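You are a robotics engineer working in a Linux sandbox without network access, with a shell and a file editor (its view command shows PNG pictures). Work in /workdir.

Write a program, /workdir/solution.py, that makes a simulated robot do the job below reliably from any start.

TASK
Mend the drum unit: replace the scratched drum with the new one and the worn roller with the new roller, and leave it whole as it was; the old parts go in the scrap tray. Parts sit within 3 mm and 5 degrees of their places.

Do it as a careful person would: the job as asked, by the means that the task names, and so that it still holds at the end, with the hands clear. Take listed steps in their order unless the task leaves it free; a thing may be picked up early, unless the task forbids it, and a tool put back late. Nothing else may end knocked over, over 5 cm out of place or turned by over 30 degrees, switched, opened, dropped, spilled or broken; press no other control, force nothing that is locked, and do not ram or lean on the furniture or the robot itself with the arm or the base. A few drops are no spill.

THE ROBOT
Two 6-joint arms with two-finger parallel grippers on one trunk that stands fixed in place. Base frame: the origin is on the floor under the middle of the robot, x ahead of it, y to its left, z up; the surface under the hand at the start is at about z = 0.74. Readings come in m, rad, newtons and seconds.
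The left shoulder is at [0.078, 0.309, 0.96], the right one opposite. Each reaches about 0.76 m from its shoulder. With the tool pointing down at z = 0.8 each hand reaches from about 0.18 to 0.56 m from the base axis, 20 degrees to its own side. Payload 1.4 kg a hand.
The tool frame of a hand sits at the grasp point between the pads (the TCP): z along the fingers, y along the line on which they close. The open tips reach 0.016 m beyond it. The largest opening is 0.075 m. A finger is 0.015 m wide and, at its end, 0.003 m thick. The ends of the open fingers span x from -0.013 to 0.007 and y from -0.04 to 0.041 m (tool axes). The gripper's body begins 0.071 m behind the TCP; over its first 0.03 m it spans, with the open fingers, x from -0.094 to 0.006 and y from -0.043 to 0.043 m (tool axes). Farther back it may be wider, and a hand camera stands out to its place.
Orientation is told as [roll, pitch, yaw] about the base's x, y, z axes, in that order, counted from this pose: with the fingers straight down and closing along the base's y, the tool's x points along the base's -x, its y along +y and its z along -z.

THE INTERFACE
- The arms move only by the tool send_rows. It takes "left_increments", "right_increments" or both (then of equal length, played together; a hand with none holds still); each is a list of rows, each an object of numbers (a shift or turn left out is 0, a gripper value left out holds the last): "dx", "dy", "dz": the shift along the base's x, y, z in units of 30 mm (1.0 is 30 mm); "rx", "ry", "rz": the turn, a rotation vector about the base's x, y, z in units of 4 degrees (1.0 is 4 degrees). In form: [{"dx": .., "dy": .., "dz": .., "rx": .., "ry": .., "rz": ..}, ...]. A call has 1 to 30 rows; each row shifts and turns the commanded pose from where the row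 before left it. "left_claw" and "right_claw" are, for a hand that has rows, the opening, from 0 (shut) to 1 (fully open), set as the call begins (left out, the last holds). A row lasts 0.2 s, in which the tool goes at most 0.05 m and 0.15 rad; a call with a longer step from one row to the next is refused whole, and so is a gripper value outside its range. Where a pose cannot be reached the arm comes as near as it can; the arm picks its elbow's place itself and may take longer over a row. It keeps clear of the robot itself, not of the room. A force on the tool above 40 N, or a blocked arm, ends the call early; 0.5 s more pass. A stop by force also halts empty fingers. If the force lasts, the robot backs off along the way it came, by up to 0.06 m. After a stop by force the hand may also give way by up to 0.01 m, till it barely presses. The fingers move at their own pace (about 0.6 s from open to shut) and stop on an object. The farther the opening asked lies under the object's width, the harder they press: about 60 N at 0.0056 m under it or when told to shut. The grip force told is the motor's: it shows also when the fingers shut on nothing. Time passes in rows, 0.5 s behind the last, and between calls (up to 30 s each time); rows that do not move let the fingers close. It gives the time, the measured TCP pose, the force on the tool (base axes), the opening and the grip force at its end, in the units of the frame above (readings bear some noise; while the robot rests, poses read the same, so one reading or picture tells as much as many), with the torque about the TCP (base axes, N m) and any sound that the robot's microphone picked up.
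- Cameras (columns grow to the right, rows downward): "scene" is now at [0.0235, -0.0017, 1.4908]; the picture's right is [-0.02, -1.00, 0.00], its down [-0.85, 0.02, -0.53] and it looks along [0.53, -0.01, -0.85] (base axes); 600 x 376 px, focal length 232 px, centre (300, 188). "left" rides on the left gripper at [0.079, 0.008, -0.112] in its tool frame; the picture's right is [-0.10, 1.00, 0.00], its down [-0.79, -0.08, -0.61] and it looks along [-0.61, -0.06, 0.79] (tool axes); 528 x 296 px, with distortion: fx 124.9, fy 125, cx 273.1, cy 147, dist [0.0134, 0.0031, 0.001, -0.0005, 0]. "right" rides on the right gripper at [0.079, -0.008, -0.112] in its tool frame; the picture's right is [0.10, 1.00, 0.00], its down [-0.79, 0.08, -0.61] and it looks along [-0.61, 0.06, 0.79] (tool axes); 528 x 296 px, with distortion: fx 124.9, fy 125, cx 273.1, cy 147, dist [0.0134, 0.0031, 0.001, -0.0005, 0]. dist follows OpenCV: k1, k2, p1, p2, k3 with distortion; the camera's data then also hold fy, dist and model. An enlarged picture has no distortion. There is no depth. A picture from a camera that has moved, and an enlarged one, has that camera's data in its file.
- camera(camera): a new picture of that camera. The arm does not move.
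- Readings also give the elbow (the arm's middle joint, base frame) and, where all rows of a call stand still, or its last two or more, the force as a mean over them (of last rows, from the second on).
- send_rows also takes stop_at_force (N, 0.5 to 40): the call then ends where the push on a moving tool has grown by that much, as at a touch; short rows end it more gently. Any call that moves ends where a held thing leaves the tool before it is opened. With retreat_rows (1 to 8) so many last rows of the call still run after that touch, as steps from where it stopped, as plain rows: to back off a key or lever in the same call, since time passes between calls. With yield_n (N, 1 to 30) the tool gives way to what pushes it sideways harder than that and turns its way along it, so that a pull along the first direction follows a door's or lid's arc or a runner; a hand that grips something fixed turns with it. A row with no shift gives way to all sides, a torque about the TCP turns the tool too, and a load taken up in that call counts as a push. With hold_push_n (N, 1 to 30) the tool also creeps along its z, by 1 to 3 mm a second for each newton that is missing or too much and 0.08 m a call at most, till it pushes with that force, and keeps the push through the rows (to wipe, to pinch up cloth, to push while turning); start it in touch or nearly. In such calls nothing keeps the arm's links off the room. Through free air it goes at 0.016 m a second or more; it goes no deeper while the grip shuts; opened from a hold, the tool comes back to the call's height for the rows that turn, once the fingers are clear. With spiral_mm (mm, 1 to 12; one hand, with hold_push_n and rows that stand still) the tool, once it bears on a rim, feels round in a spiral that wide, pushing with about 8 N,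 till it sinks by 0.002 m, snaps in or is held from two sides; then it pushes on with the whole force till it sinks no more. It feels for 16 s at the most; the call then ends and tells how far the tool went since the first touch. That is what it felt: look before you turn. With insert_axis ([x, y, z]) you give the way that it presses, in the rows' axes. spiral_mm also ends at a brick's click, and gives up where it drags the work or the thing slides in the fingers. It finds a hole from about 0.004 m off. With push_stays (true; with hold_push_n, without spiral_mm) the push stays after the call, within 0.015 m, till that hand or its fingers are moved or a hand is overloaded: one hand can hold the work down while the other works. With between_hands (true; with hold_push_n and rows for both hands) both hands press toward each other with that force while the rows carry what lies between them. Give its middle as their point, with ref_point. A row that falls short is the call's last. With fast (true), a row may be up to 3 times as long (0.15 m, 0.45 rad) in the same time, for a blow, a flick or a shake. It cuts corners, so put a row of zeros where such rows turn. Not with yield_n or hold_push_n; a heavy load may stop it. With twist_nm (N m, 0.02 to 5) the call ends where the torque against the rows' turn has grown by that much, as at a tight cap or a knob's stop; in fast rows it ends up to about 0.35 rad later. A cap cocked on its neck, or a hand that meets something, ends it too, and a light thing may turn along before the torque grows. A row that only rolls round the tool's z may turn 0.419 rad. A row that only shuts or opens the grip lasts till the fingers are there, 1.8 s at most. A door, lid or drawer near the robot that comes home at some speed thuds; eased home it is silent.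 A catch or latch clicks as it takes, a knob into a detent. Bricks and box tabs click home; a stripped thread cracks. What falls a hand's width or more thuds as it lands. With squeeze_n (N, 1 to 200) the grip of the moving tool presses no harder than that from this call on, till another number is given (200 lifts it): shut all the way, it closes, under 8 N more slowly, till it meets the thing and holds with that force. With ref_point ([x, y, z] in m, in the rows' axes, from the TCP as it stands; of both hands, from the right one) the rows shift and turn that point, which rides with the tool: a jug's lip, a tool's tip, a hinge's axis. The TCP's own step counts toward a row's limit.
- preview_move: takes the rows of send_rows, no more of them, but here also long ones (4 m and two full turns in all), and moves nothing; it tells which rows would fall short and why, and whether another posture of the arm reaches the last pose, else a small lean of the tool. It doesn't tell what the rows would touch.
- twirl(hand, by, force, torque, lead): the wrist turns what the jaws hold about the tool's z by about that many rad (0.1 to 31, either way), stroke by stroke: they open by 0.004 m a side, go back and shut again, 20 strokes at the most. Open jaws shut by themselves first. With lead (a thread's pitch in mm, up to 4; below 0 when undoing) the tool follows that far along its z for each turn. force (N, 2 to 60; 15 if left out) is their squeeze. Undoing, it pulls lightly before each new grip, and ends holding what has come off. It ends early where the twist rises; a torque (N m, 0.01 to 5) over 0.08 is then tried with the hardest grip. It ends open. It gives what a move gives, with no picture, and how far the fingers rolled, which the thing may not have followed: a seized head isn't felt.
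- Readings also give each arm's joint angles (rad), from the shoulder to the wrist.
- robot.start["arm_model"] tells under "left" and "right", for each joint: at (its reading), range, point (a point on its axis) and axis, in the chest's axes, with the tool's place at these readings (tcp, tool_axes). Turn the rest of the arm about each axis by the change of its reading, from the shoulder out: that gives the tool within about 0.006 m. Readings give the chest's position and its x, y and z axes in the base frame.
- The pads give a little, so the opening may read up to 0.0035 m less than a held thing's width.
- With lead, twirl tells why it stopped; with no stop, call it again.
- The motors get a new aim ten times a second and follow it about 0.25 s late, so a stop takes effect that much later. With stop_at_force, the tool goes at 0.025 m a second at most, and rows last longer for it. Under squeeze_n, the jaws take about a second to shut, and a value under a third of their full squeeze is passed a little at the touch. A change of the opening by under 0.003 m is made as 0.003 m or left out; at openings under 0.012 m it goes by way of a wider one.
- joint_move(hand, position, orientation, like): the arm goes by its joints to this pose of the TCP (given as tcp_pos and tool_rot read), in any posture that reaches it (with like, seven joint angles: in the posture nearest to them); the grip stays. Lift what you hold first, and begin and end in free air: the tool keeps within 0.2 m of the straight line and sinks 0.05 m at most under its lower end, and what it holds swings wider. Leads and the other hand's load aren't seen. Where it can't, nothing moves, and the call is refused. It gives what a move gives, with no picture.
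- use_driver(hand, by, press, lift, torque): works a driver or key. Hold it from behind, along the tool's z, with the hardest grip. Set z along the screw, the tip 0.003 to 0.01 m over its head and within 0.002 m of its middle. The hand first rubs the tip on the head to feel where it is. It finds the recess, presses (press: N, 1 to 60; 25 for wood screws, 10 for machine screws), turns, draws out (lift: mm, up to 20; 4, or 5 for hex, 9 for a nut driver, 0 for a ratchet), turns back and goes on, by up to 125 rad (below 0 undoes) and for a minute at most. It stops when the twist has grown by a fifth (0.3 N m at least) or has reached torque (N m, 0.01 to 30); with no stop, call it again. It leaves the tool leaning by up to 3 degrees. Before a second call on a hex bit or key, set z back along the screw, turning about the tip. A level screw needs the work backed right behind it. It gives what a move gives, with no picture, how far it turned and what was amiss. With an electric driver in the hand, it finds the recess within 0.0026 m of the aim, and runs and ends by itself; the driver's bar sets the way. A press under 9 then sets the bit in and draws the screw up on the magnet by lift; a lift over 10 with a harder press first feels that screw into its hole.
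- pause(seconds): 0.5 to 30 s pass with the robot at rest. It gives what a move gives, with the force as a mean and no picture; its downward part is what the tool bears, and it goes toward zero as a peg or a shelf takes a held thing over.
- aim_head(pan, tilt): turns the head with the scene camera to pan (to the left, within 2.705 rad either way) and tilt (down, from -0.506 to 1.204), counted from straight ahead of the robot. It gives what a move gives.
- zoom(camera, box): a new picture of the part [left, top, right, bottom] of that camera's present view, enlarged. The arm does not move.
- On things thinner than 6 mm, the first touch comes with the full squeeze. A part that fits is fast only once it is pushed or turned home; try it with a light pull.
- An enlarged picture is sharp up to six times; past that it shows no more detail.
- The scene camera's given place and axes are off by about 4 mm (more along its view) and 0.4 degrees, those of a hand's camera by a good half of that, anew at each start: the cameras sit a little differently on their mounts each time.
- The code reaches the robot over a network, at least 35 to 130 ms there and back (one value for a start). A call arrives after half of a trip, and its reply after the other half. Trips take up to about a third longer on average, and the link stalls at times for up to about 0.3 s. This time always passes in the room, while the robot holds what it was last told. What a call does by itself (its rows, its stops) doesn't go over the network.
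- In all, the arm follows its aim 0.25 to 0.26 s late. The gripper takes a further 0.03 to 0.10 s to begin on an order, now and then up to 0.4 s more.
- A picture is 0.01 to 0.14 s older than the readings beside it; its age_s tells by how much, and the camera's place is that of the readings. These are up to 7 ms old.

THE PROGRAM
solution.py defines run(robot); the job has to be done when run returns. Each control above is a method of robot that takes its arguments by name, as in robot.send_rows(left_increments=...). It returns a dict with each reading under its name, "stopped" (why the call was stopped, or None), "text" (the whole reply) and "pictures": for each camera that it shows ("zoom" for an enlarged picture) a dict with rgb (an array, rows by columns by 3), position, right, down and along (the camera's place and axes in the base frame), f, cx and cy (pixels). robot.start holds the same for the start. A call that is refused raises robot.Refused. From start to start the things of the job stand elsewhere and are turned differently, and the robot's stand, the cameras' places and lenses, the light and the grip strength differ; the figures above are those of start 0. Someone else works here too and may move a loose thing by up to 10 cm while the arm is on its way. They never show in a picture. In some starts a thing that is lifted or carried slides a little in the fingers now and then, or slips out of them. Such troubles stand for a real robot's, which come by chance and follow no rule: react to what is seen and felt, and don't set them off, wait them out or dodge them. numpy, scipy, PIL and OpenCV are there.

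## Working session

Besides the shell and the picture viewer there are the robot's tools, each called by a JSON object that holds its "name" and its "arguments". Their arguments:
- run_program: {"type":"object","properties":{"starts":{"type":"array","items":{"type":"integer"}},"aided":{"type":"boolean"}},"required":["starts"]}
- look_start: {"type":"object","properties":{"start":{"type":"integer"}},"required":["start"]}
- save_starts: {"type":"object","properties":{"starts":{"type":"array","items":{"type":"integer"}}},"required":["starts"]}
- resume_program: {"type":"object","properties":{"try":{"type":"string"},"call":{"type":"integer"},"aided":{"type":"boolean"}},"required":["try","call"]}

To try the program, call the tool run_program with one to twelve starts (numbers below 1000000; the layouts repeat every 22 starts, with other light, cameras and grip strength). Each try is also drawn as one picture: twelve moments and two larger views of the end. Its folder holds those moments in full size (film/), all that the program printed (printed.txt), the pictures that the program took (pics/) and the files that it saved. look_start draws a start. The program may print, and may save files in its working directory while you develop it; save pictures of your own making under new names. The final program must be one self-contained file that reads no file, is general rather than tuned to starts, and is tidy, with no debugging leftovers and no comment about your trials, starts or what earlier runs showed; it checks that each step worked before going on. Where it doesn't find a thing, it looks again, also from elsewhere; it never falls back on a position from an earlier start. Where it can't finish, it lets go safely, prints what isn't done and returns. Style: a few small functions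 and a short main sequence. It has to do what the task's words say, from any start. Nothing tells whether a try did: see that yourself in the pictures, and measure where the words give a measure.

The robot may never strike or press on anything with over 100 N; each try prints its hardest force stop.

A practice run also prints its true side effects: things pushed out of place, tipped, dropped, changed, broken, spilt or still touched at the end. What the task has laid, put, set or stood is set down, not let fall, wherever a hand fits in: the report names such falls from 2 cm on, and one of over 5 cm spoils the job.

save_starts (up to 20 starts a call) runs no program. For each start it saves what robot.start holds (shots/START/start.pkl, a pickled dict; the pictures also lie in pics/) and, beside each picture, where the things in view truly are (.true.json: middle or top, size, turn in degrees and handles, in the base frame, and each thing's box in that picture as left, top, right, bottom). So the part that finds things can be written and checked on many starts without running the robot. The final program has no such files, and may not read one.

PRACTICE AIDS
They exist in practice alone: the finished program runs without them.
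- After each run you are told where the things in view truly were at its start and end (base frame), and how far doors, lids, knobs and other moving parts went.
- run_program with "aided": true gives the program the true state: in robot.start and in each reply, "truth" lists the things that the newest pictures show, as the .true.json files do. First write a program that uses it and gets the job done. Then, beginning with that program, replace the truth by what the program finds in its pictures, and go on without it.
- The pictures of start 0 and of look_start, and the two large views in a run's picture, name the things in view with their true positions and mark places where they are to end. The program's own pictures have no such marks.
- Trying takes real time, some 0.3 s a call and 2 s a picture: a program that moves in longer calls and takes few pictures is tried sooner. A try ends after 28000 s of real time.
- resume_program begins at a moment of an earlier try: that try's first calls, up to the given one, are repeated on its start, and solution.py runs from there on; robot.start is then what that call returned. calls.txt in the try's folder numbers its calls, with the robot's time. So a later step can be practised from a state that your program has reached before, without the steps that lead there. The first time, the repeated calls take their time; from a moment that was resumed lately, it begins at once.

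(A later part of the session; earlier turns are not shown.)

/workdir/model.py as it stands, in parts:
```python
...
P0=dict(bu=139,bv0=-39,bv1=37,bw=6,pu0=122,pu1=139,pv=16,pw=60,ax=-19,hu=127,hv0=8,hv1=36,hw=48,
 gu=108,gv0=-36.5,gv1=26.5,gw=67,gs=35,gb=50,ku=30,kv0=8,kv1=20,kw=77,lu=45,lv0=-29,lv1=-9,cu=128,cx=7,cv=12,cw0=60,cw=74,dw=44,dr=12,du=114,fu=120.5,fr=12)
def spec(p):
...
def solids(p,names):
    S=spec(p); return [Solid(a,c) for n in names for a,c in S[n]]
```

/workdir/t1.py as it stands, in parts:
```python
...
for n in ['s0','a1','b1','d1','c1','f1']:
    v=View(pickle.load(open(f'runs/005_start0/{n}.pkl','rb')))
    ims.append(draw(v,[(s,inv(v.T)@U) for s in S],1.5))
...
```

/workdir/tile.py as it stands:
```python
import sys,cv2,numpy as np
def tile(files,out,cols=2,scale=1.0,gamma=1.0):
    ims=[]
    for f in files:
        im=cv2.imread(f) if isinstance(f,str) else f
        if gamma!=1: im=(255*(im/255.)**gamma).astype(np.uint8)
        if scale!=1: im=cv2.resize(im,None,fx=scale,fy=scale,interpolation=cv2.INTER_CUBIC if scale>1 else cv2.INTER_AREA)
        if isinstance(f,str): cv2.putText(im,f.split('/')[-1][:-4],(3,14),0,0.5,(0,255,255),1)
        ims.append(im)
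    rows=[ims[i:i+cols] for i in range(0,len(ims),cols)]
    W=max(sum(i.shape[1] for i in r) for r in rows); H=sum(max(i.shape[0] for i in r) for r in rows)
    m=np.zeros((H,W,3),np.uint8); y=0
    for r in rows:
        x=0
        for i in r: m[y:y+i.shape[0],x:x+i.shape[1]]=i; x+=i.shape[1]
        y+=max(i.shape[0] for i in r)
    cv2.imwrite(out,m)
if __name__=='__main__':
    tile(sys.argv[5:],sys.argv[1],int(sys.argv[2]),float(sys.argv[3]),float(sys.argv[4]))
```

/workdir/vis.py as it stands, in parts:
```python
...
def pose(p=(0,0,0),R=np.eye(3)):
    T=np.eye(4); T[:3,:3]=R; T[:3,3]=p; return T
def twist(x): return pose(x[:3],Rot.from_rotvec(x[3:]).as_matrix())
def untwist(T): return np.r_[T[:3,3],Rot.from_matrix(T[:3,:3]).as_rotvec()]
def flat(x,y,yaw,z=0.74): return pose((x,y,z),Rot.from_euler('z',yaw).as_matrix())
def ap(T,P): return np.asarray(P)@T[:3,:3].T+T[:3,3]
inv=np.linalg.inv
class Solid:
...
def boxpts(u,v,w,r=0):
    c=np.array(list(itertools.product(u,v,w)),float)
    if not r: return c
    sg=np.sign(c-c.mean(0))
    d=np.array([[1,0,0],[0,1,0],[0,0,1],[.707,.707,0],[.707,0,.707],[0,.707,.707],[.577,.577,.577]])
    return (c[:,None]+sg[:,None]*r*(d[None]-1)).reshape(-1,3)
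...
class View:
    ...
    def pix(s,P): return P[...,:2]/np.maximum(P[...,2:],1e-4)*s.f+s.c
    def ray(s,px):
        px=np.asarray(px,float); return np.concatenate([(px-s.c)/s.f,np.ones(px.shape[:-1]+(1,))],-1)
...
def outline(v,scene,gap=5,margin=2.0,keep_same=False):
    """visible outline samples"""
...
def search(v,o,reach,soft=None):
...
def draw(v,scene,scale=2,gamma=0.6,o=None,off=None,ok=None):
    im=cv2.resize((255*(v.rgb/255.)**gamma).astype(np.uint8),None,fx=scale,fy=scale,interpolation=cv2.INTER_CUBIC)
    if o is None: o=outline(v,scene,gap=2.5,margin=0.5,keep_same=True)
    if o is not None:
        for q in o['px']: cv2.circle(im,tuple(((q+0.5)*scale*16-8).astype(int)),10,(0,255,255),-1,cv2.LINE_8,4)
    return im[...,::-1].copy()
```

View /workdir/v/a.png

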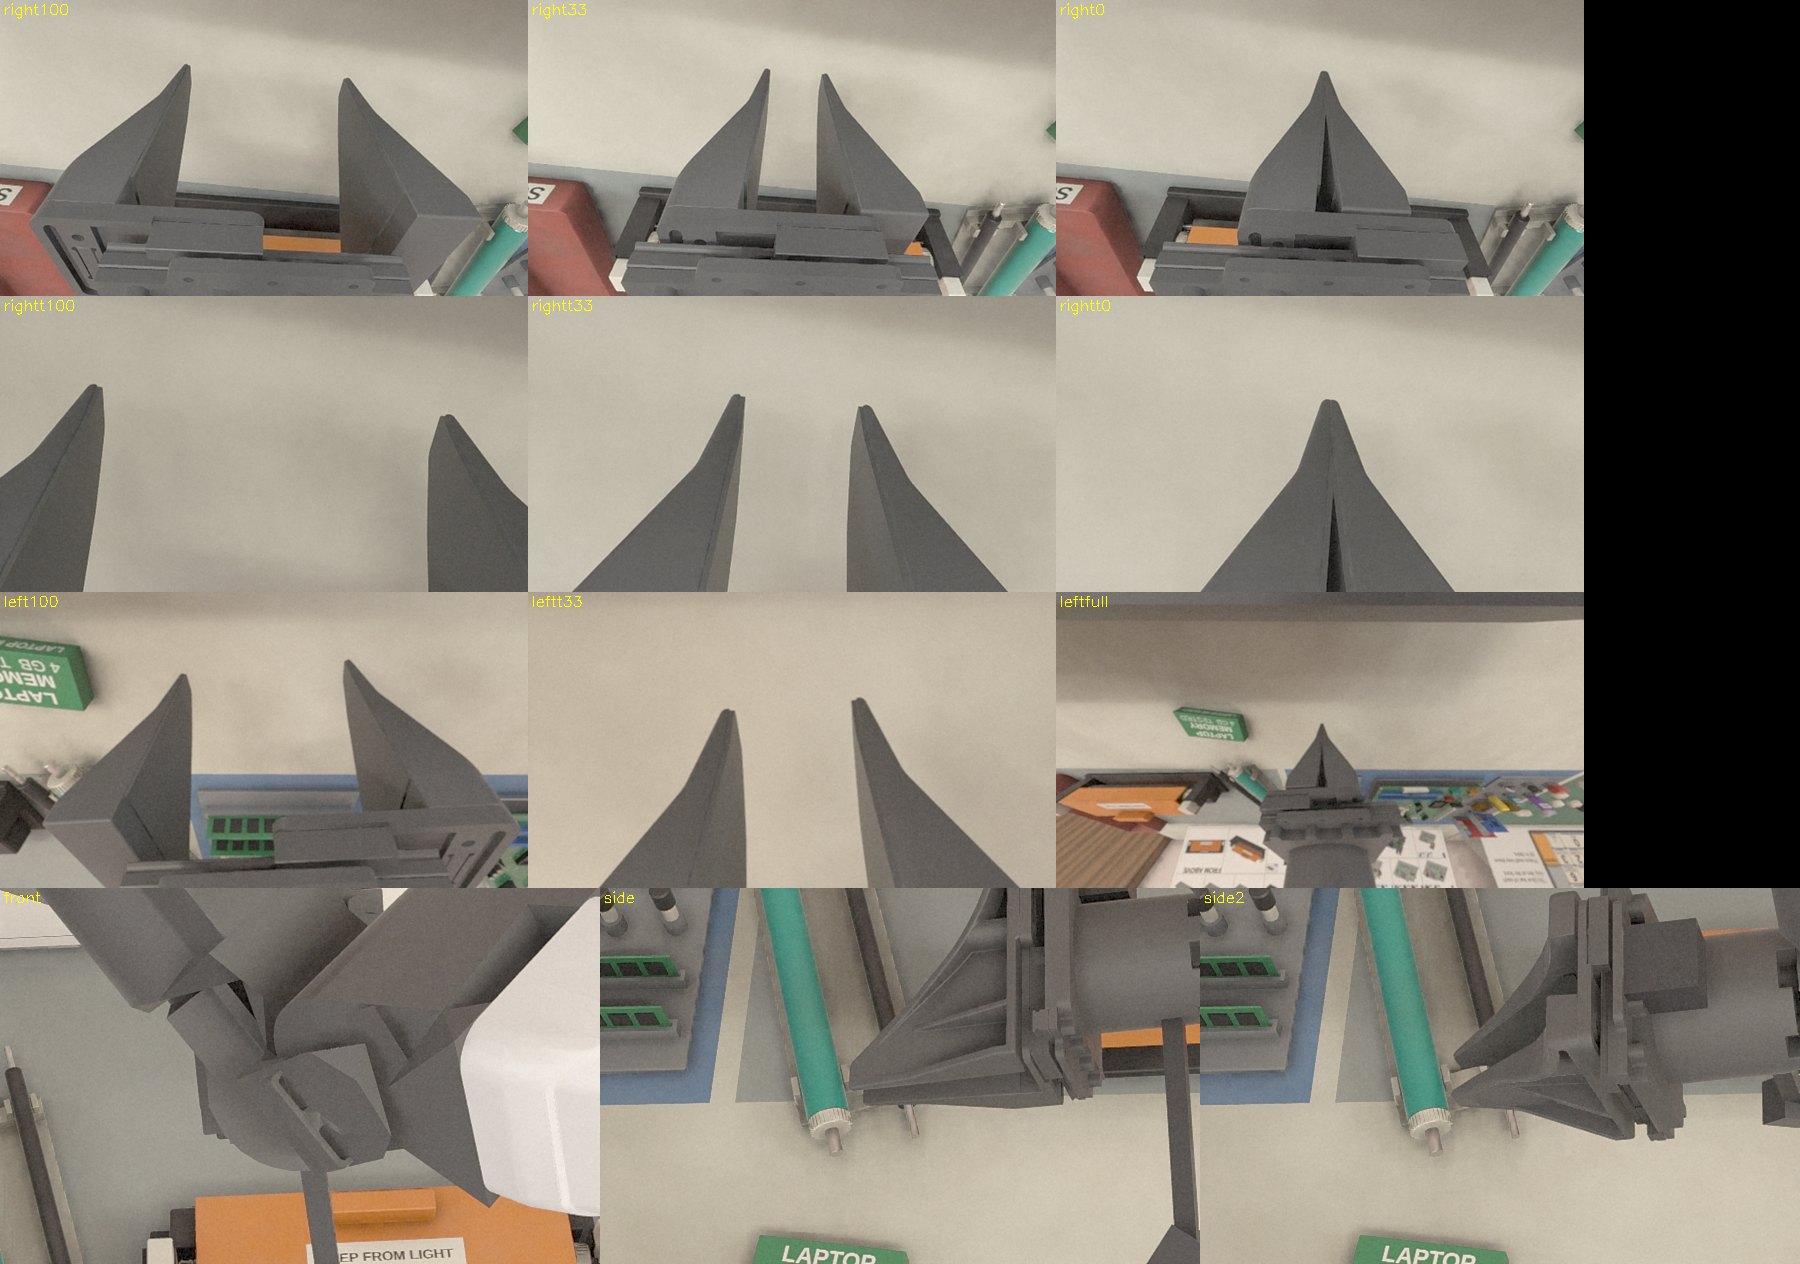

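```bash
cd /workdir; cat >> vis.py <<'E'
R0=np.diag([-1.,1,-1])
def toolT(st,h): return pose(st[h+'_tcp_pos'],Rot.from_euler('xyz',st[h+'_tool_rot']).as_matrix()@R0)
import pickle
def load(n): return View(pickle.load(open(n+'.pkl','rb')))
np.set_printoptions(precision=2,suppress=True,linewidth=200)
E
cat > t2.py <<'E'
from vis import *
for h in('right','left'):
  for g in(100,66,33,16):
    v=load(f'runs/006_start0/{h}t{g}'); M=inv(toolT(v.p['state'],h))@v.T
    if g==100: print(h,M[:3,3]*1000,np.round(M[:3,:3].T,4).tolist())
    gap=v.p['state'][h+'_finger_gap']
    G=v.img.mean(2); thr=(np.median(G[:50])+np.percentile(G,3))/2
    m=(G<thr).astype(np.uint8); cs,_=cv2.findContours(m,cv2.RETR_EXTERNAL,cv2.CHAIN_APPROX_NONE)
    for c in cs:
        if len(c)<100: continue
        a=cv2.approxPolyDP(c,1.2,True)[:,0]
        d=v.ray(a)@M[:3,:3].T; P=M[:3,3]+d*((0.006-M[0,3])/d[:,:1])
        print(g,gap,[(round(abs(p[1])*1000-gap*500,1),round(p[2]*1000,1)) for p in P.tolist()], np.sign(P[:,1].mean()))
for h in ('right','left'):
  for g in(100,33,0):
    v=load(f'runs/006_start0/{h}{g}'); M=inv(toolT(v.p['state'],h))@v.T
    pts={('right',100):[(32,217),(70,162),(160,99),(187,65),(178,210),(340,250),(490,232),(475,210),(260,212),(400,262)],('right',33):[(130,237),(150,195),(400,215),(90,255),(420,262)],('right',0):[(182,237),(192,180),(350,195)]}.get((h,g))
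    if pts:
        d=v.ray(pts)@M[:3,:3].T; P=M[:3,3]+d*((0.006-M[0,3])/d[:,:1]); print(g,(P*1000)[:,1:].round(1).tolist())
E
python3 t2.py
```

```text
right [  79.81   -7.62 -111.58] [[0.0962, 0.9954, -0.0003], [-0.786, 0.0758, -0.6135], [-0.6106, 0.0593, 0.7897]]
100 0.075 [(2.2, 16.5), (-3.1, 2.9), (-4.4, -1.3), (-11.9, -38.6), (4.8, -37.1), (12.1, -14.5), (9.3, -7.3), (5.0, 16.9)] 1.0
100 0.075 [(0.2, 17.7), (0.9, 17.6), (1.8, 15.6), (5.7, -7.5), (6.6, -10.9), (9.8, -17.8), (1.5, -44.5), (-10.1, -43.5), (-8.3, -25.1), (-5.0, 0.5), (-1.3, 16.6), (-0.7, 16.5)] -1.0
66 0.0501 [(2.4, 17.0), (1.4, 14.7), (-2.3, 1.1), (-6.0, -22.4), (-8.1, -39.3), (17.4, -37.0), (19.2, -31.3), (10.3, -10.5), (5.2, 16.1), (4.6, 17.8)] 1.0
66 0.0501 [(-1.2, 16.8), (0.0, 18.0), (1.0, 17.3), (5.9, -8.8), (16.9, -35.0), (14.0, -44.4), (-6.1, -42.4), (-5.3, -24.1), (-3.7, -1.2)] -1.0
33 0.0249 [(2.1, 16.6), (-0.4, 3.2), (-1.3, -3.4), (-3.2, -23.0), (-4.4, -40.2), (21.5, -37.8), (9.5, -8.7), (5.0, 16.2), (4.1, 17.8)] 1.0
33 0.0249 [(-1.3, 16.8), (0.1, 17.9), (1.5, 16.3), (6.4, -10.5), (20.4, -43.9), (-1.9, -41.9), (-2.2, -23.6)] -1.0
16 0.012 [(2.1, 16.9), (0.3, 3.9), (-2.0, -28.0), (-2.4, -40.6), (21.7, -38.4), (9.9, -10.4), (5.0, 16.0), (4.2, 17.7)] 1.0
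16 0.012 [(-1.4, 17.0), (0.7, 17.5), (1.5, 15.6), (6.2, -10.6), (19.8, -43.2), (-0.0, -41.4), (-1.7, 3.5)] -1.0
left [  78.74    9.05 -111.83] [[-0.0977, 0.9952, -0.0021], [-0.7863, -0.0785, -0.6129], [-0.6101, -0.0582, 0.7902]]
100 0.075 [(-2.0, 11.1), (-0.2, 12.2), (0.9, 11.1), (5.3, -13.4), (8.3, -20.9), (2.7, -38.2), (-14.7, -39.8), (-8.2, -6.2), (-3.2, 8.9)] -1.0
100 0.075 [(3.9, 11.6), (2.0, 9.8), (-2.0, -7.6), (-5.1, -29.4), (-7.0, -44.9), (2.5, -45.8), (11.2, -17.8), (10.3, -16.1), (9.3, -12.2), (5.3, 10.5), (4.9, 11.5)] 1.0
66 0.0501 [(-1.6, 11.8), (0.5, 12.5), (1.1, 11.8), (5.7, -13.8), (15.7, -37.3), (15.6, -37.8), (-10.9, -40.3), (-6.3, -6.1), (-3.0, 7.5)] -1.0
66 0.0501 [(2.3, 11.3), (-0.3, -5.8), (-2.3, -28.9), (-3.0, -43.7), (14.8, -45.4), (18.1, -34.6), (9.8, -15.1), (4.5, 12.1), (3.5, 12.3)] 1.0
33 0.0249 [(-1.8, 11.1), (0.3, 12.3), (1.0, 11.2), (5.8, -14.7), (16.0, -39.1), (-7.1, -41.2), (-6.3, -26.5), (-4.3, -4.4)] -1.0
33 0.0249 [(2.6, 11.5), (1.9, 5.5), (1.1, -18.1), (0.8, -42.9), (22.3, -44.9), (9.8, -15.3), (5.1, 10.7), (4.5, 12.0)] 1.0
16 0.012 [(-1.6, 11.5), (-0.2, 12.6), (1.2, 10.7), (5.7, -14.5), (16.2, -39.5), (-5.3, -41.5), (-4.8, -25.1), (-3.6, -5.7)] -1.0
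16 0.012 [(2.3, 11.5), (2.0, 3.2), (2.3, -26.7), (2.8, -42.4), (21.9, -44.2), (9.8, -15.3), (4.9, 11.1), (4.1, 12.5)] 1.0
100 [[-60.1, -67.3], [-59.9, -48.3], [-42.4, -12.6], [-37.3, 16.3], [-24.0, -62.9], [19.5, -72.0], [65.3, -64.4], [65.0, -57.1], [-1.4, -62.1], [34.7, -74.4]]
33 [[-34.3, -71.3], [-33.1, -58.5], [39.9, -60.4], [-41.9, -76.3], [40.2, -74.2]]
0 [[-21.4, -70.6], [-22.3, -52.3], [26.4, -54.3]]
```

```bash
cd /workdir; cat > t3.py <<'E'
from vis import *
for s in range(26):
    d=pickle.load(open(f'shots/{s}/start.pkl','rb')); o=[s]
    for h in('left','right'):
        p=d['pictures'][h]; v=View(p); M=inv(toolT(d,h))@v.T
        o+=[(M[:3,3]*1000).round(1),Rot.from_matrix(M[:3,:3]).as_euler('ZYX',degrees=True).round(1),p['f'],p['cx'],p['cy']]
    p=d['pictures']['scene']; print(*o,p['position'],p['f'],d['head pan, tilt'],d['chest position'][2],d['left_tcp_pos'],d['right_tcp_pos'])
E
python3 t3.py
```

```text
0 [  79.2    8.9 -111.7] [ 95.6   0.1 -37.9] 124.9 273.1 147.0 [  79.9   -7.7 -111.3] [ 84.5   0.  -37.8] 124.9 273.1 147.0 [ 0.02 -0.    1.49] 231.5 [-0.024, 1.014] 0.9601 [0.2778, 0.4363, 0.9634] [0.3254, -0.2233, 0.9941]
1 [  79.7    6.8 -111.5] [ 95.6  -0.  -37.8] 124.9 273.1 147.0 [  79.    -7.7 -111.7] [ 84.4  -0.  -37.8] 124.9 273.1 147.0 [0.02 0.02 1.49] 247.7 [0.314, 1.033] 0.9599 [0.3245, 0.2262, 0.9663] [0.2729, -0.0089, 0.9665]
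2 [  79.     7.3 -111.1] [ 95.6  -0.1 -37.7] 124.9 273.1 147.0 [  79.5   -7.7 -111.5] [ 84.4   0.  -37.7] 124.9 273.1 147.0 [0.02 0.01 1.49] 237.9 [0.222, 1.038] 0.9601 [0.3461, 0.1902, 0.9674] [0.3205, -0.0961, 0.9665]
3 [  79.5    9.1 -111.6] [ 95.6  -0.  -37.7] 124.9 273.1 147.0 [  80.    -8.2 -111.5] [ 84.4   0.  -37.7] 124.9 273.1 147.0 [ 0.02 -0.02  1.49] 266.6 [-0.267, 1.03] 0.96 [0.3096, 0.1222, 0.967] [0.3307, -0.2157, 0.999]
4 [  80.8    7.7 -111.8] [ 95.5   0.  -37.8] 124.9 273.1 147.0 [  79.3   -8.2 -111.8] [ 84.3   0.  -37.8] 124.9 273.1 147.0 [0.02 0.   1.49] 307.7 [0.037, 0.99] 0.9599 [0.3455, 0.1943, 0.9662] [0.256, -0.0942, 1.0257]
5 [  78.7    6.8 -111.6] [ 95.6   0.1 -37.8] 124.9 273.1 147.0 [  79.4   -7.3 -111.5] [ 84.4  -0.  -37.7] 124.9 273.1 147.0 [ 0.02 -0.01  1.49] 262.0 [-0.072, 0.993] 0.96 [0.3131, 0.1121, 0.9667] [0.3254, -0.2237, 0.9663]
6 [  80.1    7.3 -111.5] [ 95.5  -0.1 -37.8] 124.9 273.1 147.0 [  79.1   -7.7 -111.7] [ 84.3  -0.1 -37.8] 124.9 273.1 147.0 [0.02 0.   1.49] 273.6 [0.066, 1.079] 0.9598 [0.2937, 0.16, 1.0073] [0.3078, -0.1315, 0.9667]
7 [  79.1    7.  -111.5] [ 95.6  -0.  -37.7] 124.9 273.1 147.0 [  79.    -7.6 -111.9] [ 84.3   0.  -37.7] 124.9 273.1 147.0 [ 0.02 -0.01  1.49] 258.0 [-0.087, 0.998] 0.9598 [0.2986, 0.1511, 0.9662] [0.3438, -0.1943, 0.9663]
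8 [  80.1    7.1 -111.6] [ 95.6   0.1 -37.7] 124.9 273.1 147.0 [  79.1   -7.9 -111.5] [ 84.3   0.1 -37.7] 124.9 273.1 147.0 [ 0.02 -0.01  1.49] 250.0 [-0.208, 1.026] 0.9599 [0.2775, 0.4371, 0.9641] [0.2865, -0.1716, 0.9891]
9 [  80.     9.1 -111.3] [ 95.5   0.1 -37.7] 124.9 273.1 147.0 [  79.5   -8.2 -111.9] [ 84.3   0.  -37.7] 124.9 273.1 147.0 [ 0.01 -0.01  1.48] 302.1 [-0.175, 1.148] 0.9599 [0.2607, 0.4578, 0.9977] [0.3116, -0.1199, 0.9665]
10 [  79.8    6.8 -111.5] [ 95.6  -0.  -37.6] 124.9 273.1 147.0 [  79.2   -7.8 -111.6] [ 84.4  -0.1 -37.6] 124.9 273.1 147.0 [0.02 0.01 1.49] 273.7 [0.086, 1.016] 0.9601 [0.2958, 0.154, 1.014] [0.2676, -0.0569, 0.9664]
11 [  79.5    6.3 -111.7] [ 95.6  -0.  -37.6] 124.9 273.1 147.0 [  79.    -7.9 -111.5] [ 84.5   0.  -37.6] 124.9 273.1 147.0 [0.02 0.01 1.49] 307.9 [0.122, 1.079] 0.9599 [0.351, 0.2672, 0.966] [0.2696, -0.0461, 0.9665]
12 [  78.9    6.8 -111.4] [ 95.5  -0.  -37.8] 124.9 273.1 147.0 [  79.4   -7.2 -111.8] [ 84.4   0.  -37.7] 124.9 273.1 147.0 [0.02 0.01 1.49] 256.4 [0.115, 1.03] 0.9601 [0.2567, 0.095, 1.0164] [0.2987, -0.1502, 0.9663]
13 [  78.5    7.6 -111.6] [ 95.6   0.1 -37.7] 124.9 273.1 147.0 [  79.4   -7.7 -111.4] [ 84.3   0.1 -37.8] 124.9 273.1 147.0 [0.02 0.   1.49] 268.9 [0.024, 1.04] 0.96 [0.3494, 0.1829, 0.9667] [0.3146, -0.1118, 0.9922]
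14 [  79.1    8.7 -111.7] [ 95.5  -0.  -37.8] 124.9 273.1 147.0 [  79.9   -8.  -111.4] [ 84.4  -0.  -37.9] 124.9 273.1 147.0 [ 0.02 -0.    1.49] 247.6 [-0.044, 1.0] 0.96 [0.3187, 0.1036, 0.9665] [0.281, -0.1796, 1.0311]
15 [  80.4    8.6 -111.5] [ 95.6  -0.  -37.8] 124.9 273.1 147.0 [  79.7   -8.2 -111.7] [ 84.4  -0.  -37.8] 124.9 273.1 147.0 [ 0.02 -0.01  1.48] 291.5 [-0.209, 1.101] 0.9601 [0.244, 0.4805, 0.966] [0.3155, -0.1091, 0.9914]
16 [  80.4    8.3 -111.4] [ 95.6   0.1 -37.8] 124.9 273.1 147.0 [  79.5   -8.3 -111.4] [ 84.5   0.1 -37.8] 124.9 273.1 147.0 [0.03 0.01 1.5 ] 262.0 [0.073, 0.906] 0.96 [0.2291, 0.4958, 0.9664] [0.2697, -0.0479, 0.9666]
17 [  80.     9.2 -111.8] [ 95.8   0.1 -37.8] 124.9 273.1 147.0 [  79.9   -8.  -111.5] [ 84.6   0.1 -37.8] 124.9 273.1 147.0 [0.03 0.01 1.5 ] 226.4 [0.126, 0.906] 0.96 [0.3043, 0.1355, 1.0071] [0.3049, -0.1358, 0.9665]
18 [  79.3    9.1 -111.4] [ 95.6  -0.  -37.8] 124.9 273.1 147.0 [  79.9   -7.6 -111.7] [ 84.4  -0.  -37.8] 124.9 273.1 147.0 [0.02 0.01 1.49] 304.9 [0.136, 1.058] 0.9599 [0.3042, 0.1371, 0.9999] [0.3201, -0.0964, 0.9665]
19 [  80.4    7.4 -111.6] [ 95.5  -0.  -37.8] 124.9 273.1 147.0 [  79.3   -8.2 -111.5] [ 84.4   0.  -37.8] 124.9 273.1 147.0 [0.02 0.   1.49] 261.9 [0.002, 1.051] 0.9599 [0.3355, 0.2091, 0.9661] [0.2679, -0.0568, 0.9663]
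20 [  79.     8.6 -111.3] [ 95.6   0.1 -37.8] 124.9 273.1 147.0 [  80.1   -7.8 -111.3] [ 84.4   0.1 -37.8] 124.9 273.1 147.0 [ 0.02 -0.    1.49] 236.9 [-0.049, 1.066] 0.9599 [0.2275, 0.4949, 1.014] [0.2713, -0.0313, 0.9667]
21 [  79.4    8.7 -110.8] [ 95.6  -0.  -37.7] 124.9 273.1 147.0 [  79.9   -7.7 -111.6] [ 84.4   0.1 -37.7] 124.9 273.1 147.0 [0.02 0.01 1.49] 224.5 [0.211, 1.051] 0.9601 [0.29, 0.165, 1.0104] [0.2608, -0.0792, 1.0068]
22 [  80.4    6.6 -111.2] [ 95.6   0.1 -37.7] 124.9 273.1 147.0 [  79.    -7.6 -111.6] [ 84.4   0.  -37.7] 124.9 273.1 147.0 [ 0.02 -0.01  1.49] 249.1 [-0.101, 1.051] 0.9601 [0.2772, 0.4364, 0.9637] [0.2995, -0.1481, 0.9665]
23 [  78.2    7.7 -111.7] [ 95.6   0.  -37.8] 124.9 273.1 147.0 [  79.7   -7.6 -111.6] [ 84.4  -0.  -37.8] 124.9 273.1 147.0 [0.02 0.02 1.49] 297.4 [0.244, 1.04] 0.9601 [0.2737, 0.2855, 0.966] [0.2689, -0.0485, 0.9661]
24 [  79.3    6.4 -111.4] [ 95.6  -0.  -37.8] 124.9 273.1 147.0 [  79.1   -7.3 -111.4] [ 84.5  -0.  -37.8] 124.9 273.1 147.0 [0.02 0.   1.49] 267.2 [0.063, 1.028] 0.96 [0.293, 0.1595, 1.0214] [0.2545, -0.0985, 1.0258]
25 [  80.5    7.9 -111.4] [ 95.5   0.1 -37.7] 124.9 273.1 147.0 [  79.6   -8.3 -111.2] [ 84.4   0.1 -37.8] 124.9 273.1 147.0 [ 0.02 -0.    1.49] 302.1 [-0.038, 0.99] 0.9599 [0.2572, 0.0885, 1.0187] [0.3076, -0.1311, 0.9664]
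```

```bash
cd /workdir; cat >> vis.py <<'E'
def mount(h):
    s=1 if h=='left' else -1
    return pose((0.0795,0.0078*s,-0.1115),Rot.from_euler('ZYX',[90+5.6*s,0,-37.75],degrees=True).as_matrix())
_hands={}
def hand_solids(gap,m=3.5):
    key=round(gap*1000)
    if key not in _hands:
        out=[Solid(boxpts((-94,8),(-46,46),(-200,-57)),'hand',False)]
        for s in(-1,1):
            secs=[(16+m,-9,2),(-10,-26,8),(-45,-52,22),(-71,-80,28)]
            for a,b in zip(secs,secs[1:]):
                out.append(Solid([(x,s*(key/2+y),z) for z,x0,th in(a,b) for x in(x0-m,7+m) for y in(-m,th+m)],'hand',False))
        _hands[key]=out
    return _hands[key]
def own_hand(v):
    h=v.p['cam']
    if h=='scene': return []
    return [(s,inv(mount(h))) for s in hand_solids(v.p['state'][h+'_finger_gap'])]
E
cat > ba.py <<'E'
from model import *
from tile import tile
def adjust(groups,p,free,U,reaches=(30,20,12,8,5,4,3,3),first_free=2,X=None,psig=3.0):
    """groups: list of (views, names) sharing a camera pose"""
    p=dict(p); p0=dict(p); X=X or [np.zeros(6) for g in groups]
    for it,reach in enumerate(reaches):
        fr=free if it>=first_free else []
        n=6*len(groups)+len(fr); H=np.zeros((n,n)); b=np.zeros(n); stats=[]
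        for gi,(views,names) in enumerate(groups):
            S=solids(p,names); base=[a for nm in names for a,c in spec(p)[nm]]
            dS=[[ (a-b0)/1000 for a,b0 in zip([a for nm in names for a,c in spec({**p,k:p[k]+1})[nm]],base)] for k in fr]
            Tm=lambda x:inv(views[0].T@pose((0,0,0))@twist(x))@U
            T=Tm(X[gi]); rs=[]
            for v in views:
                if reach>10 and v is not views[0]: continue
                o=outline(v,[(s,T) for s in S]+own_hand(v))
                if o is None or not len(o['k']): continue
                off,st=search(v,o,reach*(0.5 if v.p['cam']=='scene' and reach>6 else 1))
                lerp=lambda A:np.array([A[k][i]*(1-t)+A[k][j]*t for k,i,j,t in zip(o['k'],o['i'],o['j'],o['t'])])
                P=lerp([s.pts for s in S]); f=lambda T,P:(v.pix(ap(T,P))*o['n']).sum(1)
                f0=f(T,P); J=np.zeros((len(P),n))
                for a in range(6): J[:,6*gi+a]=(f(Tm(X[gi]+np.eye(6)[a]*1e-5),P)-f0)/1e-5
                for a in range(len(fr)): J[:,6*len(groups)+a]=f(T,P+lerp(dS[a]))-f0
                w=(st>3)/(1+(off/(0.3*reach))**2)**2/max(0.3*reach,1)**2
                H+=J.T@(J*w[:,None]); b+=J.T@(w*off); rs.append(np.median(np.abs(off[st>3])))
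            stats.append(np.round(rs,2))
            W=np.diag(1/np.array([.01]*3+[.03]*3)**2); sl=slice(6*gi,6*gi+6); H[sl,sl]+=W; b[sl]-=W@X[gi]
        for a,k in enumerate(fr): i=6*len(groups)+a; H[i,i]+=1/psig**2; b[i]-=(p[k]-p0[k])/psig**2
        d=np.linalg.solve(H,b); C=np.sqrt(np.diag(inv(H)))
        X=[x+d[6*i:6*i+6] for i,x in enumerate(X)]
        for a,k in enumerate(fr): p[k]+=d[6*len(groups)+a]
    print(stats); print({k:(round(float(p[k]),1),round(float(C[6*len(groups)+a]),1)) for a,k in enumerate(fr)})
    return p,X
def report(groups,X,U):
    for (views,_),x in zip(groups,X):
        v=views[0]; h=v.p['cam']; Tt=v.T@twist(x)
        if h=='scene': print('scene',(Tt-v.T)[:3,3]*1000,np.degrees(untwist(Tt@inv(v.T))[3:])); continue
        a=Tt@inv(mount(h)); r=toolT(v.p['state'],h)
        print(h,'tcp',r[:3,3].round(3).tolist(),'dp',(a-r)[:3,3]*1000,'drot',np.degrees(untwist(a@inv(r))[3:]))
if __name__=='__main__':
    U=flat(0.441,-0.073,np.radians(-88.3)); N=['housing','guard','clips','drum']
    G=[([load('runs/005_start0/'+n) for n in g.split()],N) for g in['s0 s1 s2','a1 a2 a3','b1 b2','c1 c2','d1 d2','e1','f1']]
    G+=[([load('runs/004_start0/'+n) for n in g.split()],N) for g in['a1','b1','c1','d1']]
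    p=dict(P0,hu=120,hv1=33,hw=42,bv1=36)
    p,X=adjust(G,p,[k for k in P0 if k not in('gu','cu','dr','gv0','dw','pw')],U,reaches=(35,25,18,12,8,8,5,5,4,3,3,3),first_free=3)
    report(G,X,U); pickle.dump((p,X),open('ba1.pkl','wb'))
    S=solids(p,N); ims=[]
    for (views,_),x in list(zip(G,X))[:6]:
        v=views[min(1,len(views)-1)]; ims.append(draw(v,[(s,inv(v.T@twist(x))@U) for s in S]+own_hand(v),1.5))
    tile(ims,'v/a.png',2)
E
time python3 ba.py
```

```text
[array([0.2 , 0.24, 0.21]), array([0.23, 0.14, 0.13]), array([0.13, 0.3 ]), array([0.27, 0.34]), array([0.28, 0.36]), array([0.08]), array([0.11]), array([0.16]), array([0.12]), array([0.26]), array([0.26])]
{'bu': (138.9, 0.1), 'bv0': (-39.5, 0.1), 'bv1': (40.1, 0.2), 'bw': (4.6, 0.3), 'pu0': (119.8, 0.1), 'pu1': (139.1, 0.0), 'pv': (13.9, 0.0), 'ax': (-19.7, 0.0), 'hu': (123.6, 0.2), 'hv0': (11.8, 2.1), 'hv1': (37.2, 0.1), 'hw': (35.2, 0.2), 'gv1': (25.9, 0.1), 'gw': (62.2, 0.1), 'gs': (34.6, 0.1), 'gb': (44.5, 0.3), 'ku': (28.0, 0.4), 'kv0': (8.0, 3.0), 'kv1': (19.2, 0.3), 'kw': (74.0, 0.4), 'lu': (45.1, 0.0), 'lv0': (-29.1, 0.1), 'lv1': (-9.5, 0.1), 'cx': (7.2, 0.0), 'cv': (12.3, 0.0), 'cw0': (59.5, 0.1), 'cw': (74.4, 0.1), 'du': (113.5, 0.1), 'fu': (117.9, 0.0), 'fr': (12.0, 0.0)}
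scene [ 1.15 -2.98 -8.79] [-0.04 -0.35  0.06]
right tcp [0.422, -0.073, 0.877] dp [ 0.57 -1.71 -0.19] drot [ 0.29 -0.89  3.69]
right tcp [0.471, -0.199, 0.868] dp [-2.32 -2.31  3.48] drot [-2.19 -1.01  3.1 ]
right tcp [0.531, -0.158, 0.853] dp [ 0.22 -1.75 -1.2 ] drot [ 0.13 -0.6   3.7 ]
right tcp [0.409, -0.179, 0.862] dp [ 3.78  3.51 -0.36] drot [-0.09 -1.21  3.39]
right tcp [0.347, -0.209, 0.831] dp [4.45 3.01 1.23] drot [-0.81 -0.91  3.28]
right tcp [0.32, -0.13, 0.802] dp [ 0.1  -3.17  0.73] drot [-1.19 -1.2   3.69]
right tcp [0.421, -0.072, 0.899] dp [ 0.55 -0.85 -0.27] drot [ 0.18 -0.54  3.8 ]
right tcp [0.423, -0.199, 0.85] dp [ 0.84 -2.28  0.19] drot [ 0.13 -0.88  3.59]
right tcp [0.451, -0.072, 0.871] dp [ 2.89  4.72 -1.97] drot [-0.64 -0.83  3.58]
right tcp [0.447, -0.203, 0.849] dp [3.38 3.35 0.1 ] drot [-0.09 -0.9   3.43]
real	0m29.140s
user	0m21.775s
sys	0m0.340s
```

View /workdir/v/a.png

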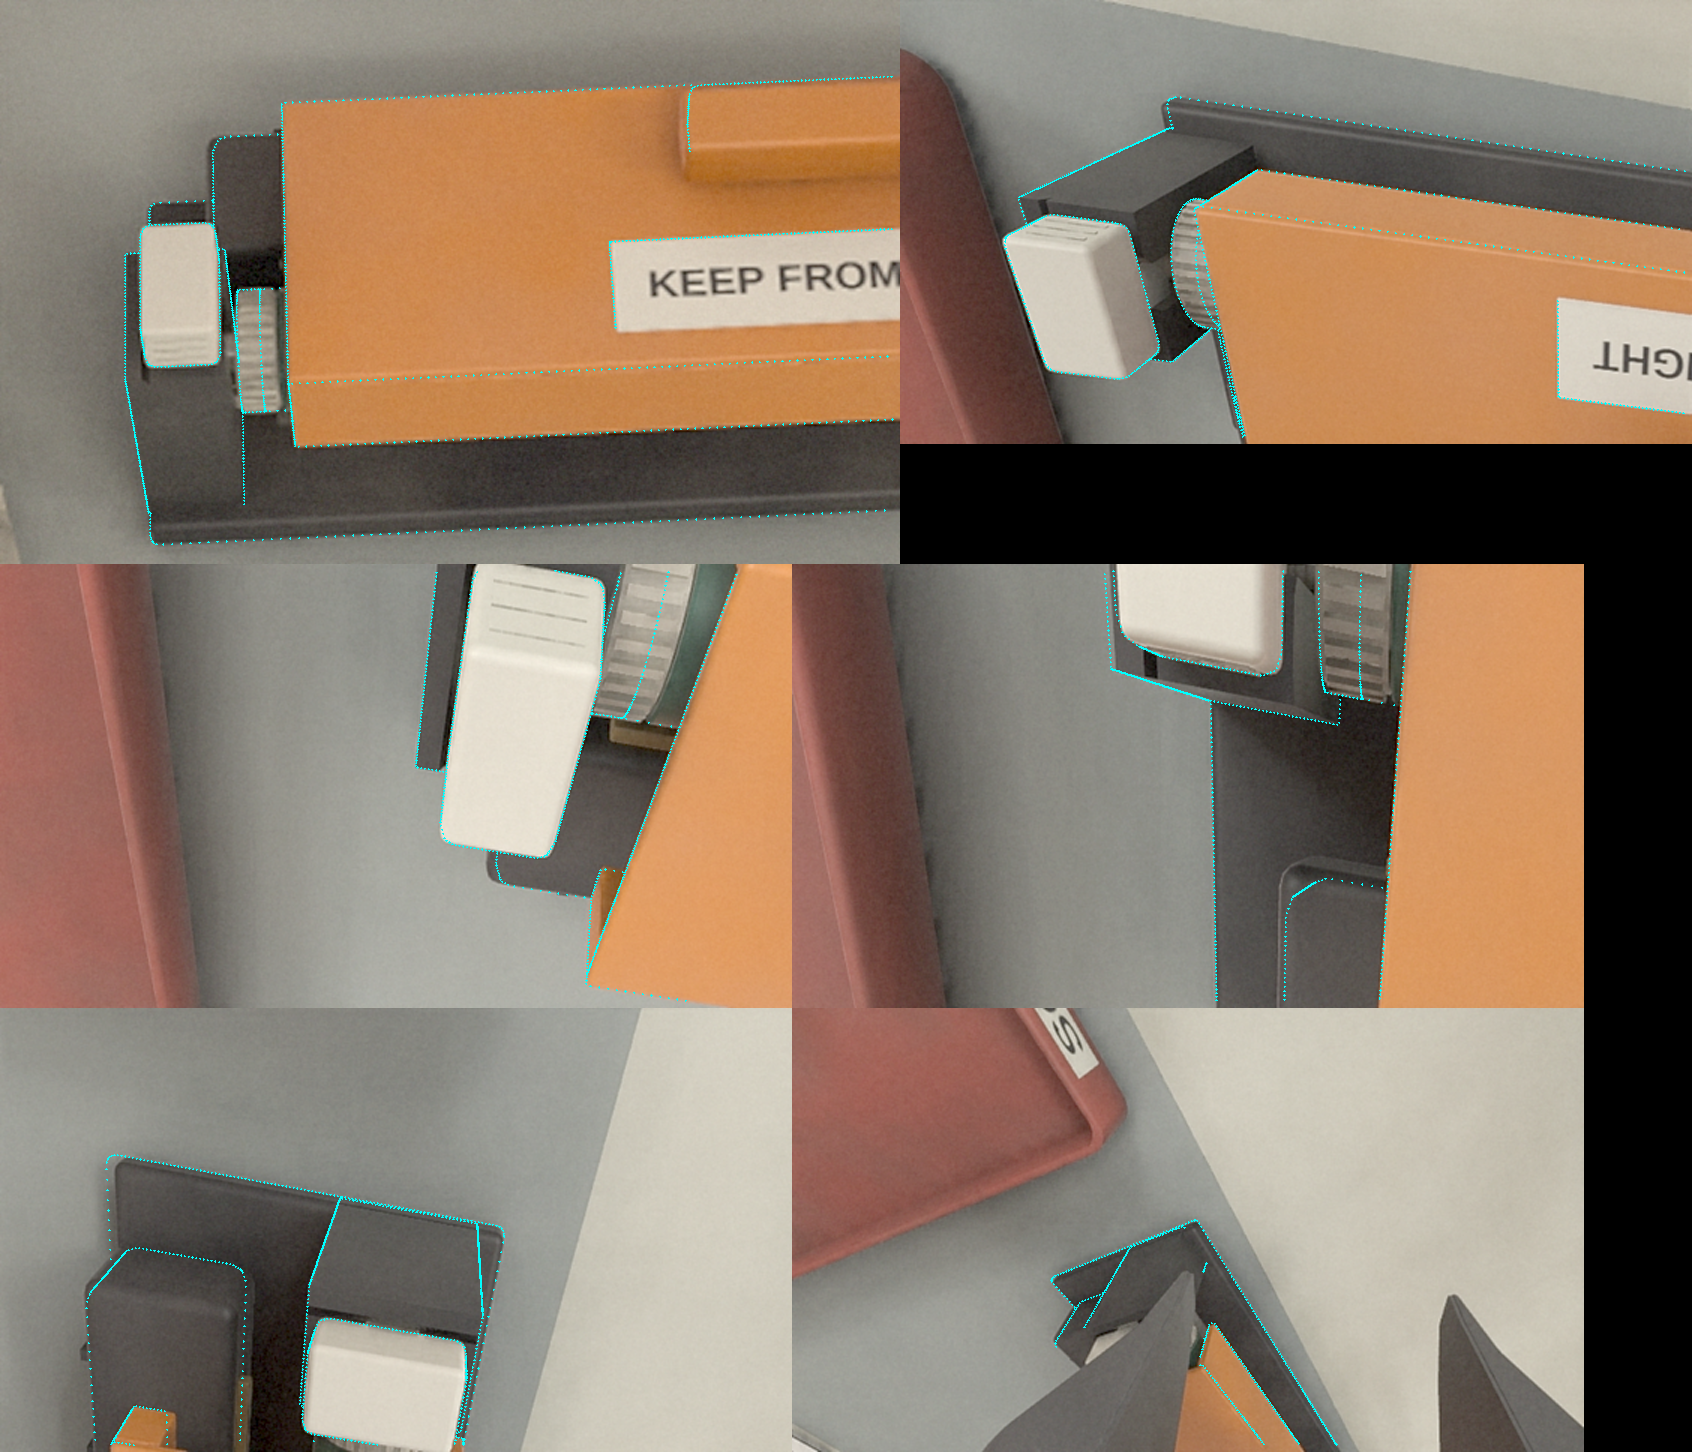

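```bash
cd /workdir; cat > lib1.py <<'E'
def rot(axis,deg): return pose(R=Rot.from_euler(axis,deg,degrees=True).as_matrix())
def mm(x=0,y=0,z=0): return pose(np.array([x,y,z])/1000)
def grip_frame(side,lean,at=(0,0,0),roll=0):
    """tool pose in a body's frame: camera toward side*u, fingers leaning away from the camera by lean"""
    return mm(*at)@rot('x',roll)@rot('z',0 if side<0 else 180)@rot('y',-lean)@pose(R=R0)
def sig(t,r): return np.r_[np.ones(3)*t/1000,np.radians(np.ones(3)*r)]
class Body:
    def __init__(s,solids,T,sigma=None,pivot=None):
        s.solids=solids; s.T0=T; s.T=T; s.sigma=sigma; s.pivot=T if pivot is None else pivot; s.x=np.zeros(6)
    def at(s,x): return s.pivot@twist(x)@inv(s.pivot)@s.T0
def fit(views,bodies,reaches=(30,18,10,6,4,3,3)):
    for reach in reaches:
        Hs=[np.zeros((6,6)) for b in bodies]; gs=[np.zeros(6) for b in bodies]; cnt=np.zeros((len(bodies),2))
        for v in views:
            if reach>10 and v is not views[0]: continue
            C=inv(views[0].T)
            scene=[(s,C@b.T) for b in bodies for s in b.solids]; owner=np.array([i for i,b in enumerate(bodies) for s in b.solids])
            o=outline(v,scene+own_hand(v))
            if o is None or not len(o['k']): continue
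            off,st=search(v,o,reach)
            P=np.array([scene[k][0].pts[i]*(1-t)+scene[k][0].pts[j]*t for k,i,j,t in zip(o['k'],o['i'],o['j'],o['t'])])
            for i,b in enumerate(bodies):
                m=owner[o['k']]==i
                cnt[i]+=((st[m]>3)&(abs(off[m])<1.2)).sum(),m.sum()
                if b.sigma is None or not m.any(): continue
                f=lambda x:(v.pix(ap(C@b.at(x),P[m]))*o['n'][m]).sum(1)
                f0=f(b.x); J=np.array([(f(b.x+e*1e-5)-f0)/1e-5 for e in np.eye(6)]).T
                w=(st[m]>3)/(1+(off[m]/(0.3*reach))**2)**2/max(0.5*reach,1.5)**2
                Hs[i]+=J.T@(J*w[:,None]); gs[i]+=J.T@(w*off[m])
        for b,H,g,c in zip(bodies,Hs,gs,cnt):
            b.count=c
            if b.sigma is None: continue
            W=np.diag(1/b.sigma**2); b.cov=inv(H+W); b.x=b.x+b.cov@(g-W@b.x); b.T=b.at(b.x)
class Arm:
    def __init__(s,bot,h):
        s.b=bot; s.h=h; m=bot.r.start['arm_model'][h] if 'arm_model' in bot.r.start else pickle.loads(ARM)[h]; J=[0,1,3,4,5,6]; s.J=J
        s.q0=np.array(m['at'])[J]; s.lim=np.array(m['range'])[J]; s.pt=np.array(m['point'])[J]+bot.r.start['chest position']; s.ax=np.array(m['axis'])[J]; s.ax/=np.linalg.norm(s.ax,axis=1,keepdims=True)
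        s.T0=pose(np.array(m['tcp'])+bot.r.start['chest position'],Rot.from_matrix(np.array(m['tool_axes']).T).as_matrix())
    def fk(s,q):
        T=np.eye(4); J=np.zeros((6,6)); P=[]
        for i in range(6):
            p=ap(T,s.pt[i]); a=T[:3,:3]@s.ax[i]; P.append(p); J[:,i]=np.r_[np.cross(p,a),a]
            R=cv2.Rodrigues(s.ax[i]*(q[i]-s.q0[i]))[0]; T=T@pose(s.pt[i]-R@s.pt[i],R)
        T=T@s.T0; J[:3]+=np.cross(J[3:].T,T[:3,3]).T
        return T,J,np.array(P)
    def ik(s,T,q=None):
        if q is None:
            q=np.array([0,0.6,1.5,0.8,1.57,0]); d=T[:3,3]-s.pt[0]; hd=np.arctan2(d[1],d[0]); q[0]=hd*s.ax[0,2]
            x=-T[:3,0]; rel=(np.arctan2(x[1],x[0])-hd+np.pi)%(2*np.pi)-np.pi; q[5]=rel*np.sign(s.ax[5,2])
        for _ in range(40):
            A,J,_=s.fk(q); e=delta(A,T)
            if np.abs(e).max()<1e-4: break
            dq=J.T@np.linalg.solve(J@J.T+1e-5*np.eye(6),e); q=q+dq*min(1,0.4/np.abs(dq).max()); q[2]=max(q[2],0.3)
        lo=s.lim[:,0].copy(); lo[2]=0.5
        return q,(min((q-lo).min(),(s.lim[:,1]-q).min()) if np.abs(e).max()<1e-3 else -1)
    @property
    def q(s): return np.array(s.b.last[s.h+'_joint angles'])[s.J]
    @property
    def T(s): return toolT(s.b.last,s.h)
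    @property
    def gap(s): return s.b.last[s.h+'_finger_gap']
    def send(s,steps,gap=None,tag='',**kw):
        rows=[dict(zip(['dx','dy','dz','rx','ry','rz'],map(float,np.r_[d[:3]/0.03,np.degrees(d[3:])/4]))) for d in steps]
        if gap is not None: kw[s.h+'_claw']=float(np.clip(gap/75,0,1))
        for i in range(0,len(rows),30):
            r=s.b.r.send_rows(**{s.h+'_increments':rows[i:i+30]},**kw); s.b.last=r; s.b.n+=1
            extra=[l for l in r['text'].split('\n') if not l.startswith(('left_','right_','chest','head','clock','left joints','right joints'))]
            T=s.T; print(f'#{s.b.n}',tag,s.h[0],'t',r['clock'],'p',(T[:3,3]*1000).round(1),'rpy',Rot.from_matrix(T[:3,:3]@R0).as_euler('xyz',degrees=True).round(1),'F',r.get(s.h+'_mean force',r[s.h+'_wrist_force']),'g',round(s.gap*1000,1),r[s.h+'_finger_force'],r['stopped'] or '',extra or '')
            if r['stopped']: break
        return r
    def by(s,d,step=30,still=0,**kw):
        d=np.r_[d,0,0,0][:6].astype(float); n=int(max(1,np.ceil(np.linalg.norm(d[:3])*1000/step),np.ceil(np.linalg.norm(d[3:])/0.12)))
        return s.send([d/n]*n+[np.zeros(6)]*still,**kw)
    def to(s,T,**kw): return s.by(delta(s.T,T),**kw)
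    def travel(s,T,**kw):
        q1,m=s.ik(T); q0=s.q
        if m<0: print('UNREACHABLE',q1,m)
        n=int(max(1,np.ceil(np.abs(q1-q0).max()/0.06)))
        path=[s.fk(q0+(q1-q0)*t)[0] for t in np.linspace(0,1,n+1)]
        fix=delta(s.T,path[0])/n
        return s.send([delta(a,b)+fix for a,b in zip(path,path[1:])],**kw)
    def grip(s,gap,**kw): return s.send([np.zeros(6)],gap=gap,**kw)
def delta(A,B): return np.r_[B[:3,3]-A[:3,3],Rot.from_matrix(B[:3,:3]@A[:3,:3].T).as_rotvec()]
def show(d): return np.r_[d[:3]*1000,np.degrees(d[3:])].round(1)
class Bot:
    def __init__(s,robot):
        s.r=robot; s.last=robot.start; s.n=0
        if 'clock' not in s.last: s.last=robot.pause(seconds=0.5); robot.start={**s.last,**robot.start}
        s.left=Arm(s,'left'); s.right=Arm(s,'right')
    def pic(s,cam,name=None,box=None):
        r=s.r.camera(camera=cam) if box is None else s.r.zoom(camera=cam,box=[int(b) for b in box]); s.n+=1
        p=dict(r['pictures'][cam if box is None else 'zoom'])
        p['state']={k:v for k,v in s.last.items() if k not in('pictures','text')}; p['truth']=r.get('truth'); p['cam']=cam
        s.truth=r.get('truth')
        if name: cv2.imwrite(name+'.png',p['rgb'][...,::-1]); pickle.dump(p,open(name+'.pkl','wb'))
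        return View(p)
    def tr(s,*names):
        t=s.truth['things'] if isinstance(s.truth,dict) else s.truth
        print('   truth',[(x['name'],x['centre'],x['yaw'],x['tilt']) for x in t if any(n in x['name'] for n in names) and 'centre' in x])
E
cat > mk.py <<'E'
import sys,pickle,re
arm=pickle.load(open('shots/%s/start.pkl'%(sys.argv[2] if len(sys.argv)>2 else 0),'rb'))['arm_model']
src=''.join(open(f).read() for f in['vis.py','model.py','lib1.py',sys.argv[1]]).replace('from vis import *\n','')
p=pickle.load(open('ba1.pkl','rb'))[0]
open('solution.py','w').write('ARM=%r\nPM=%r\n'%(pickle.dumps(arm),{k:round(float(v),2) for k,v in p.items()})+src)
E
cat > e.py <<'E'
def see(b,a,U,names,name=None,box=(150,0,400,150),reaches=(30,18,10,6,4,3,3),s=(5,3)):
    v=b.pic(a.h,name,box); body=Body(solids(PM,names),U,sig(*s),pose(a.T[:3,3])); fit([v],[body],reaches)
    print('  see',show(delta(U,body.T)),body.count,'hand in unit',show(delta(np.eye(4),inv(body.T)@a.T@pose(R=R0))))
    if name: cv2.imwrite(name+'_fit.png',draw(v,[(s,inv(v.T)@body.T) for s in body.solids]+own_hand(v),1))
    return body.T
def run(robot):
    b=Bot(robot); a=b.right; N=['housing','guard','clips','drum']
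    U=flat(0.441,-0.073,np.radians(-88.3))
    G=grip_frame(1,0,(10,13.6,75))
    a.travel(mm(z=40)@U@G,gap=40)
    U=see(b,a,U,N,'g0')
    for k in range(5):
        a.to(mm(z=20)@U@G); U=see(b,a,U,N,reaches=(10,6,4,3,3))
    for d in [(1,0,0)]*4+[(-1,0,0)]*5+[(0,1,0)]*4+[(0,-1,0)]*5:
        a.by(np.array(d)/1000); U=see(b,a,U,N,reaches=(6,4,3,3))
    for k in range(2):
        a.to(mm(z=20)@U@G); U=see(b,a,U,N,reaches=(10,6,4,3,3))
    a.to(mm(z=5)@U@G); U=see(b,a,U,N,'g1',reaches=(10,6,4,3,3))
    a.grip(0); U=see(b,a,U,N,'g2',reaches=(10,6,4,3,3))
    for k in range(8):
        a.by([0,0,0.004],step=2,still=2); b.pic('scene',f's{k}',[268,165,368,227]); b.tr('guard','housing')
E
python3 mk.py e.py
```

```text
(no output)
```

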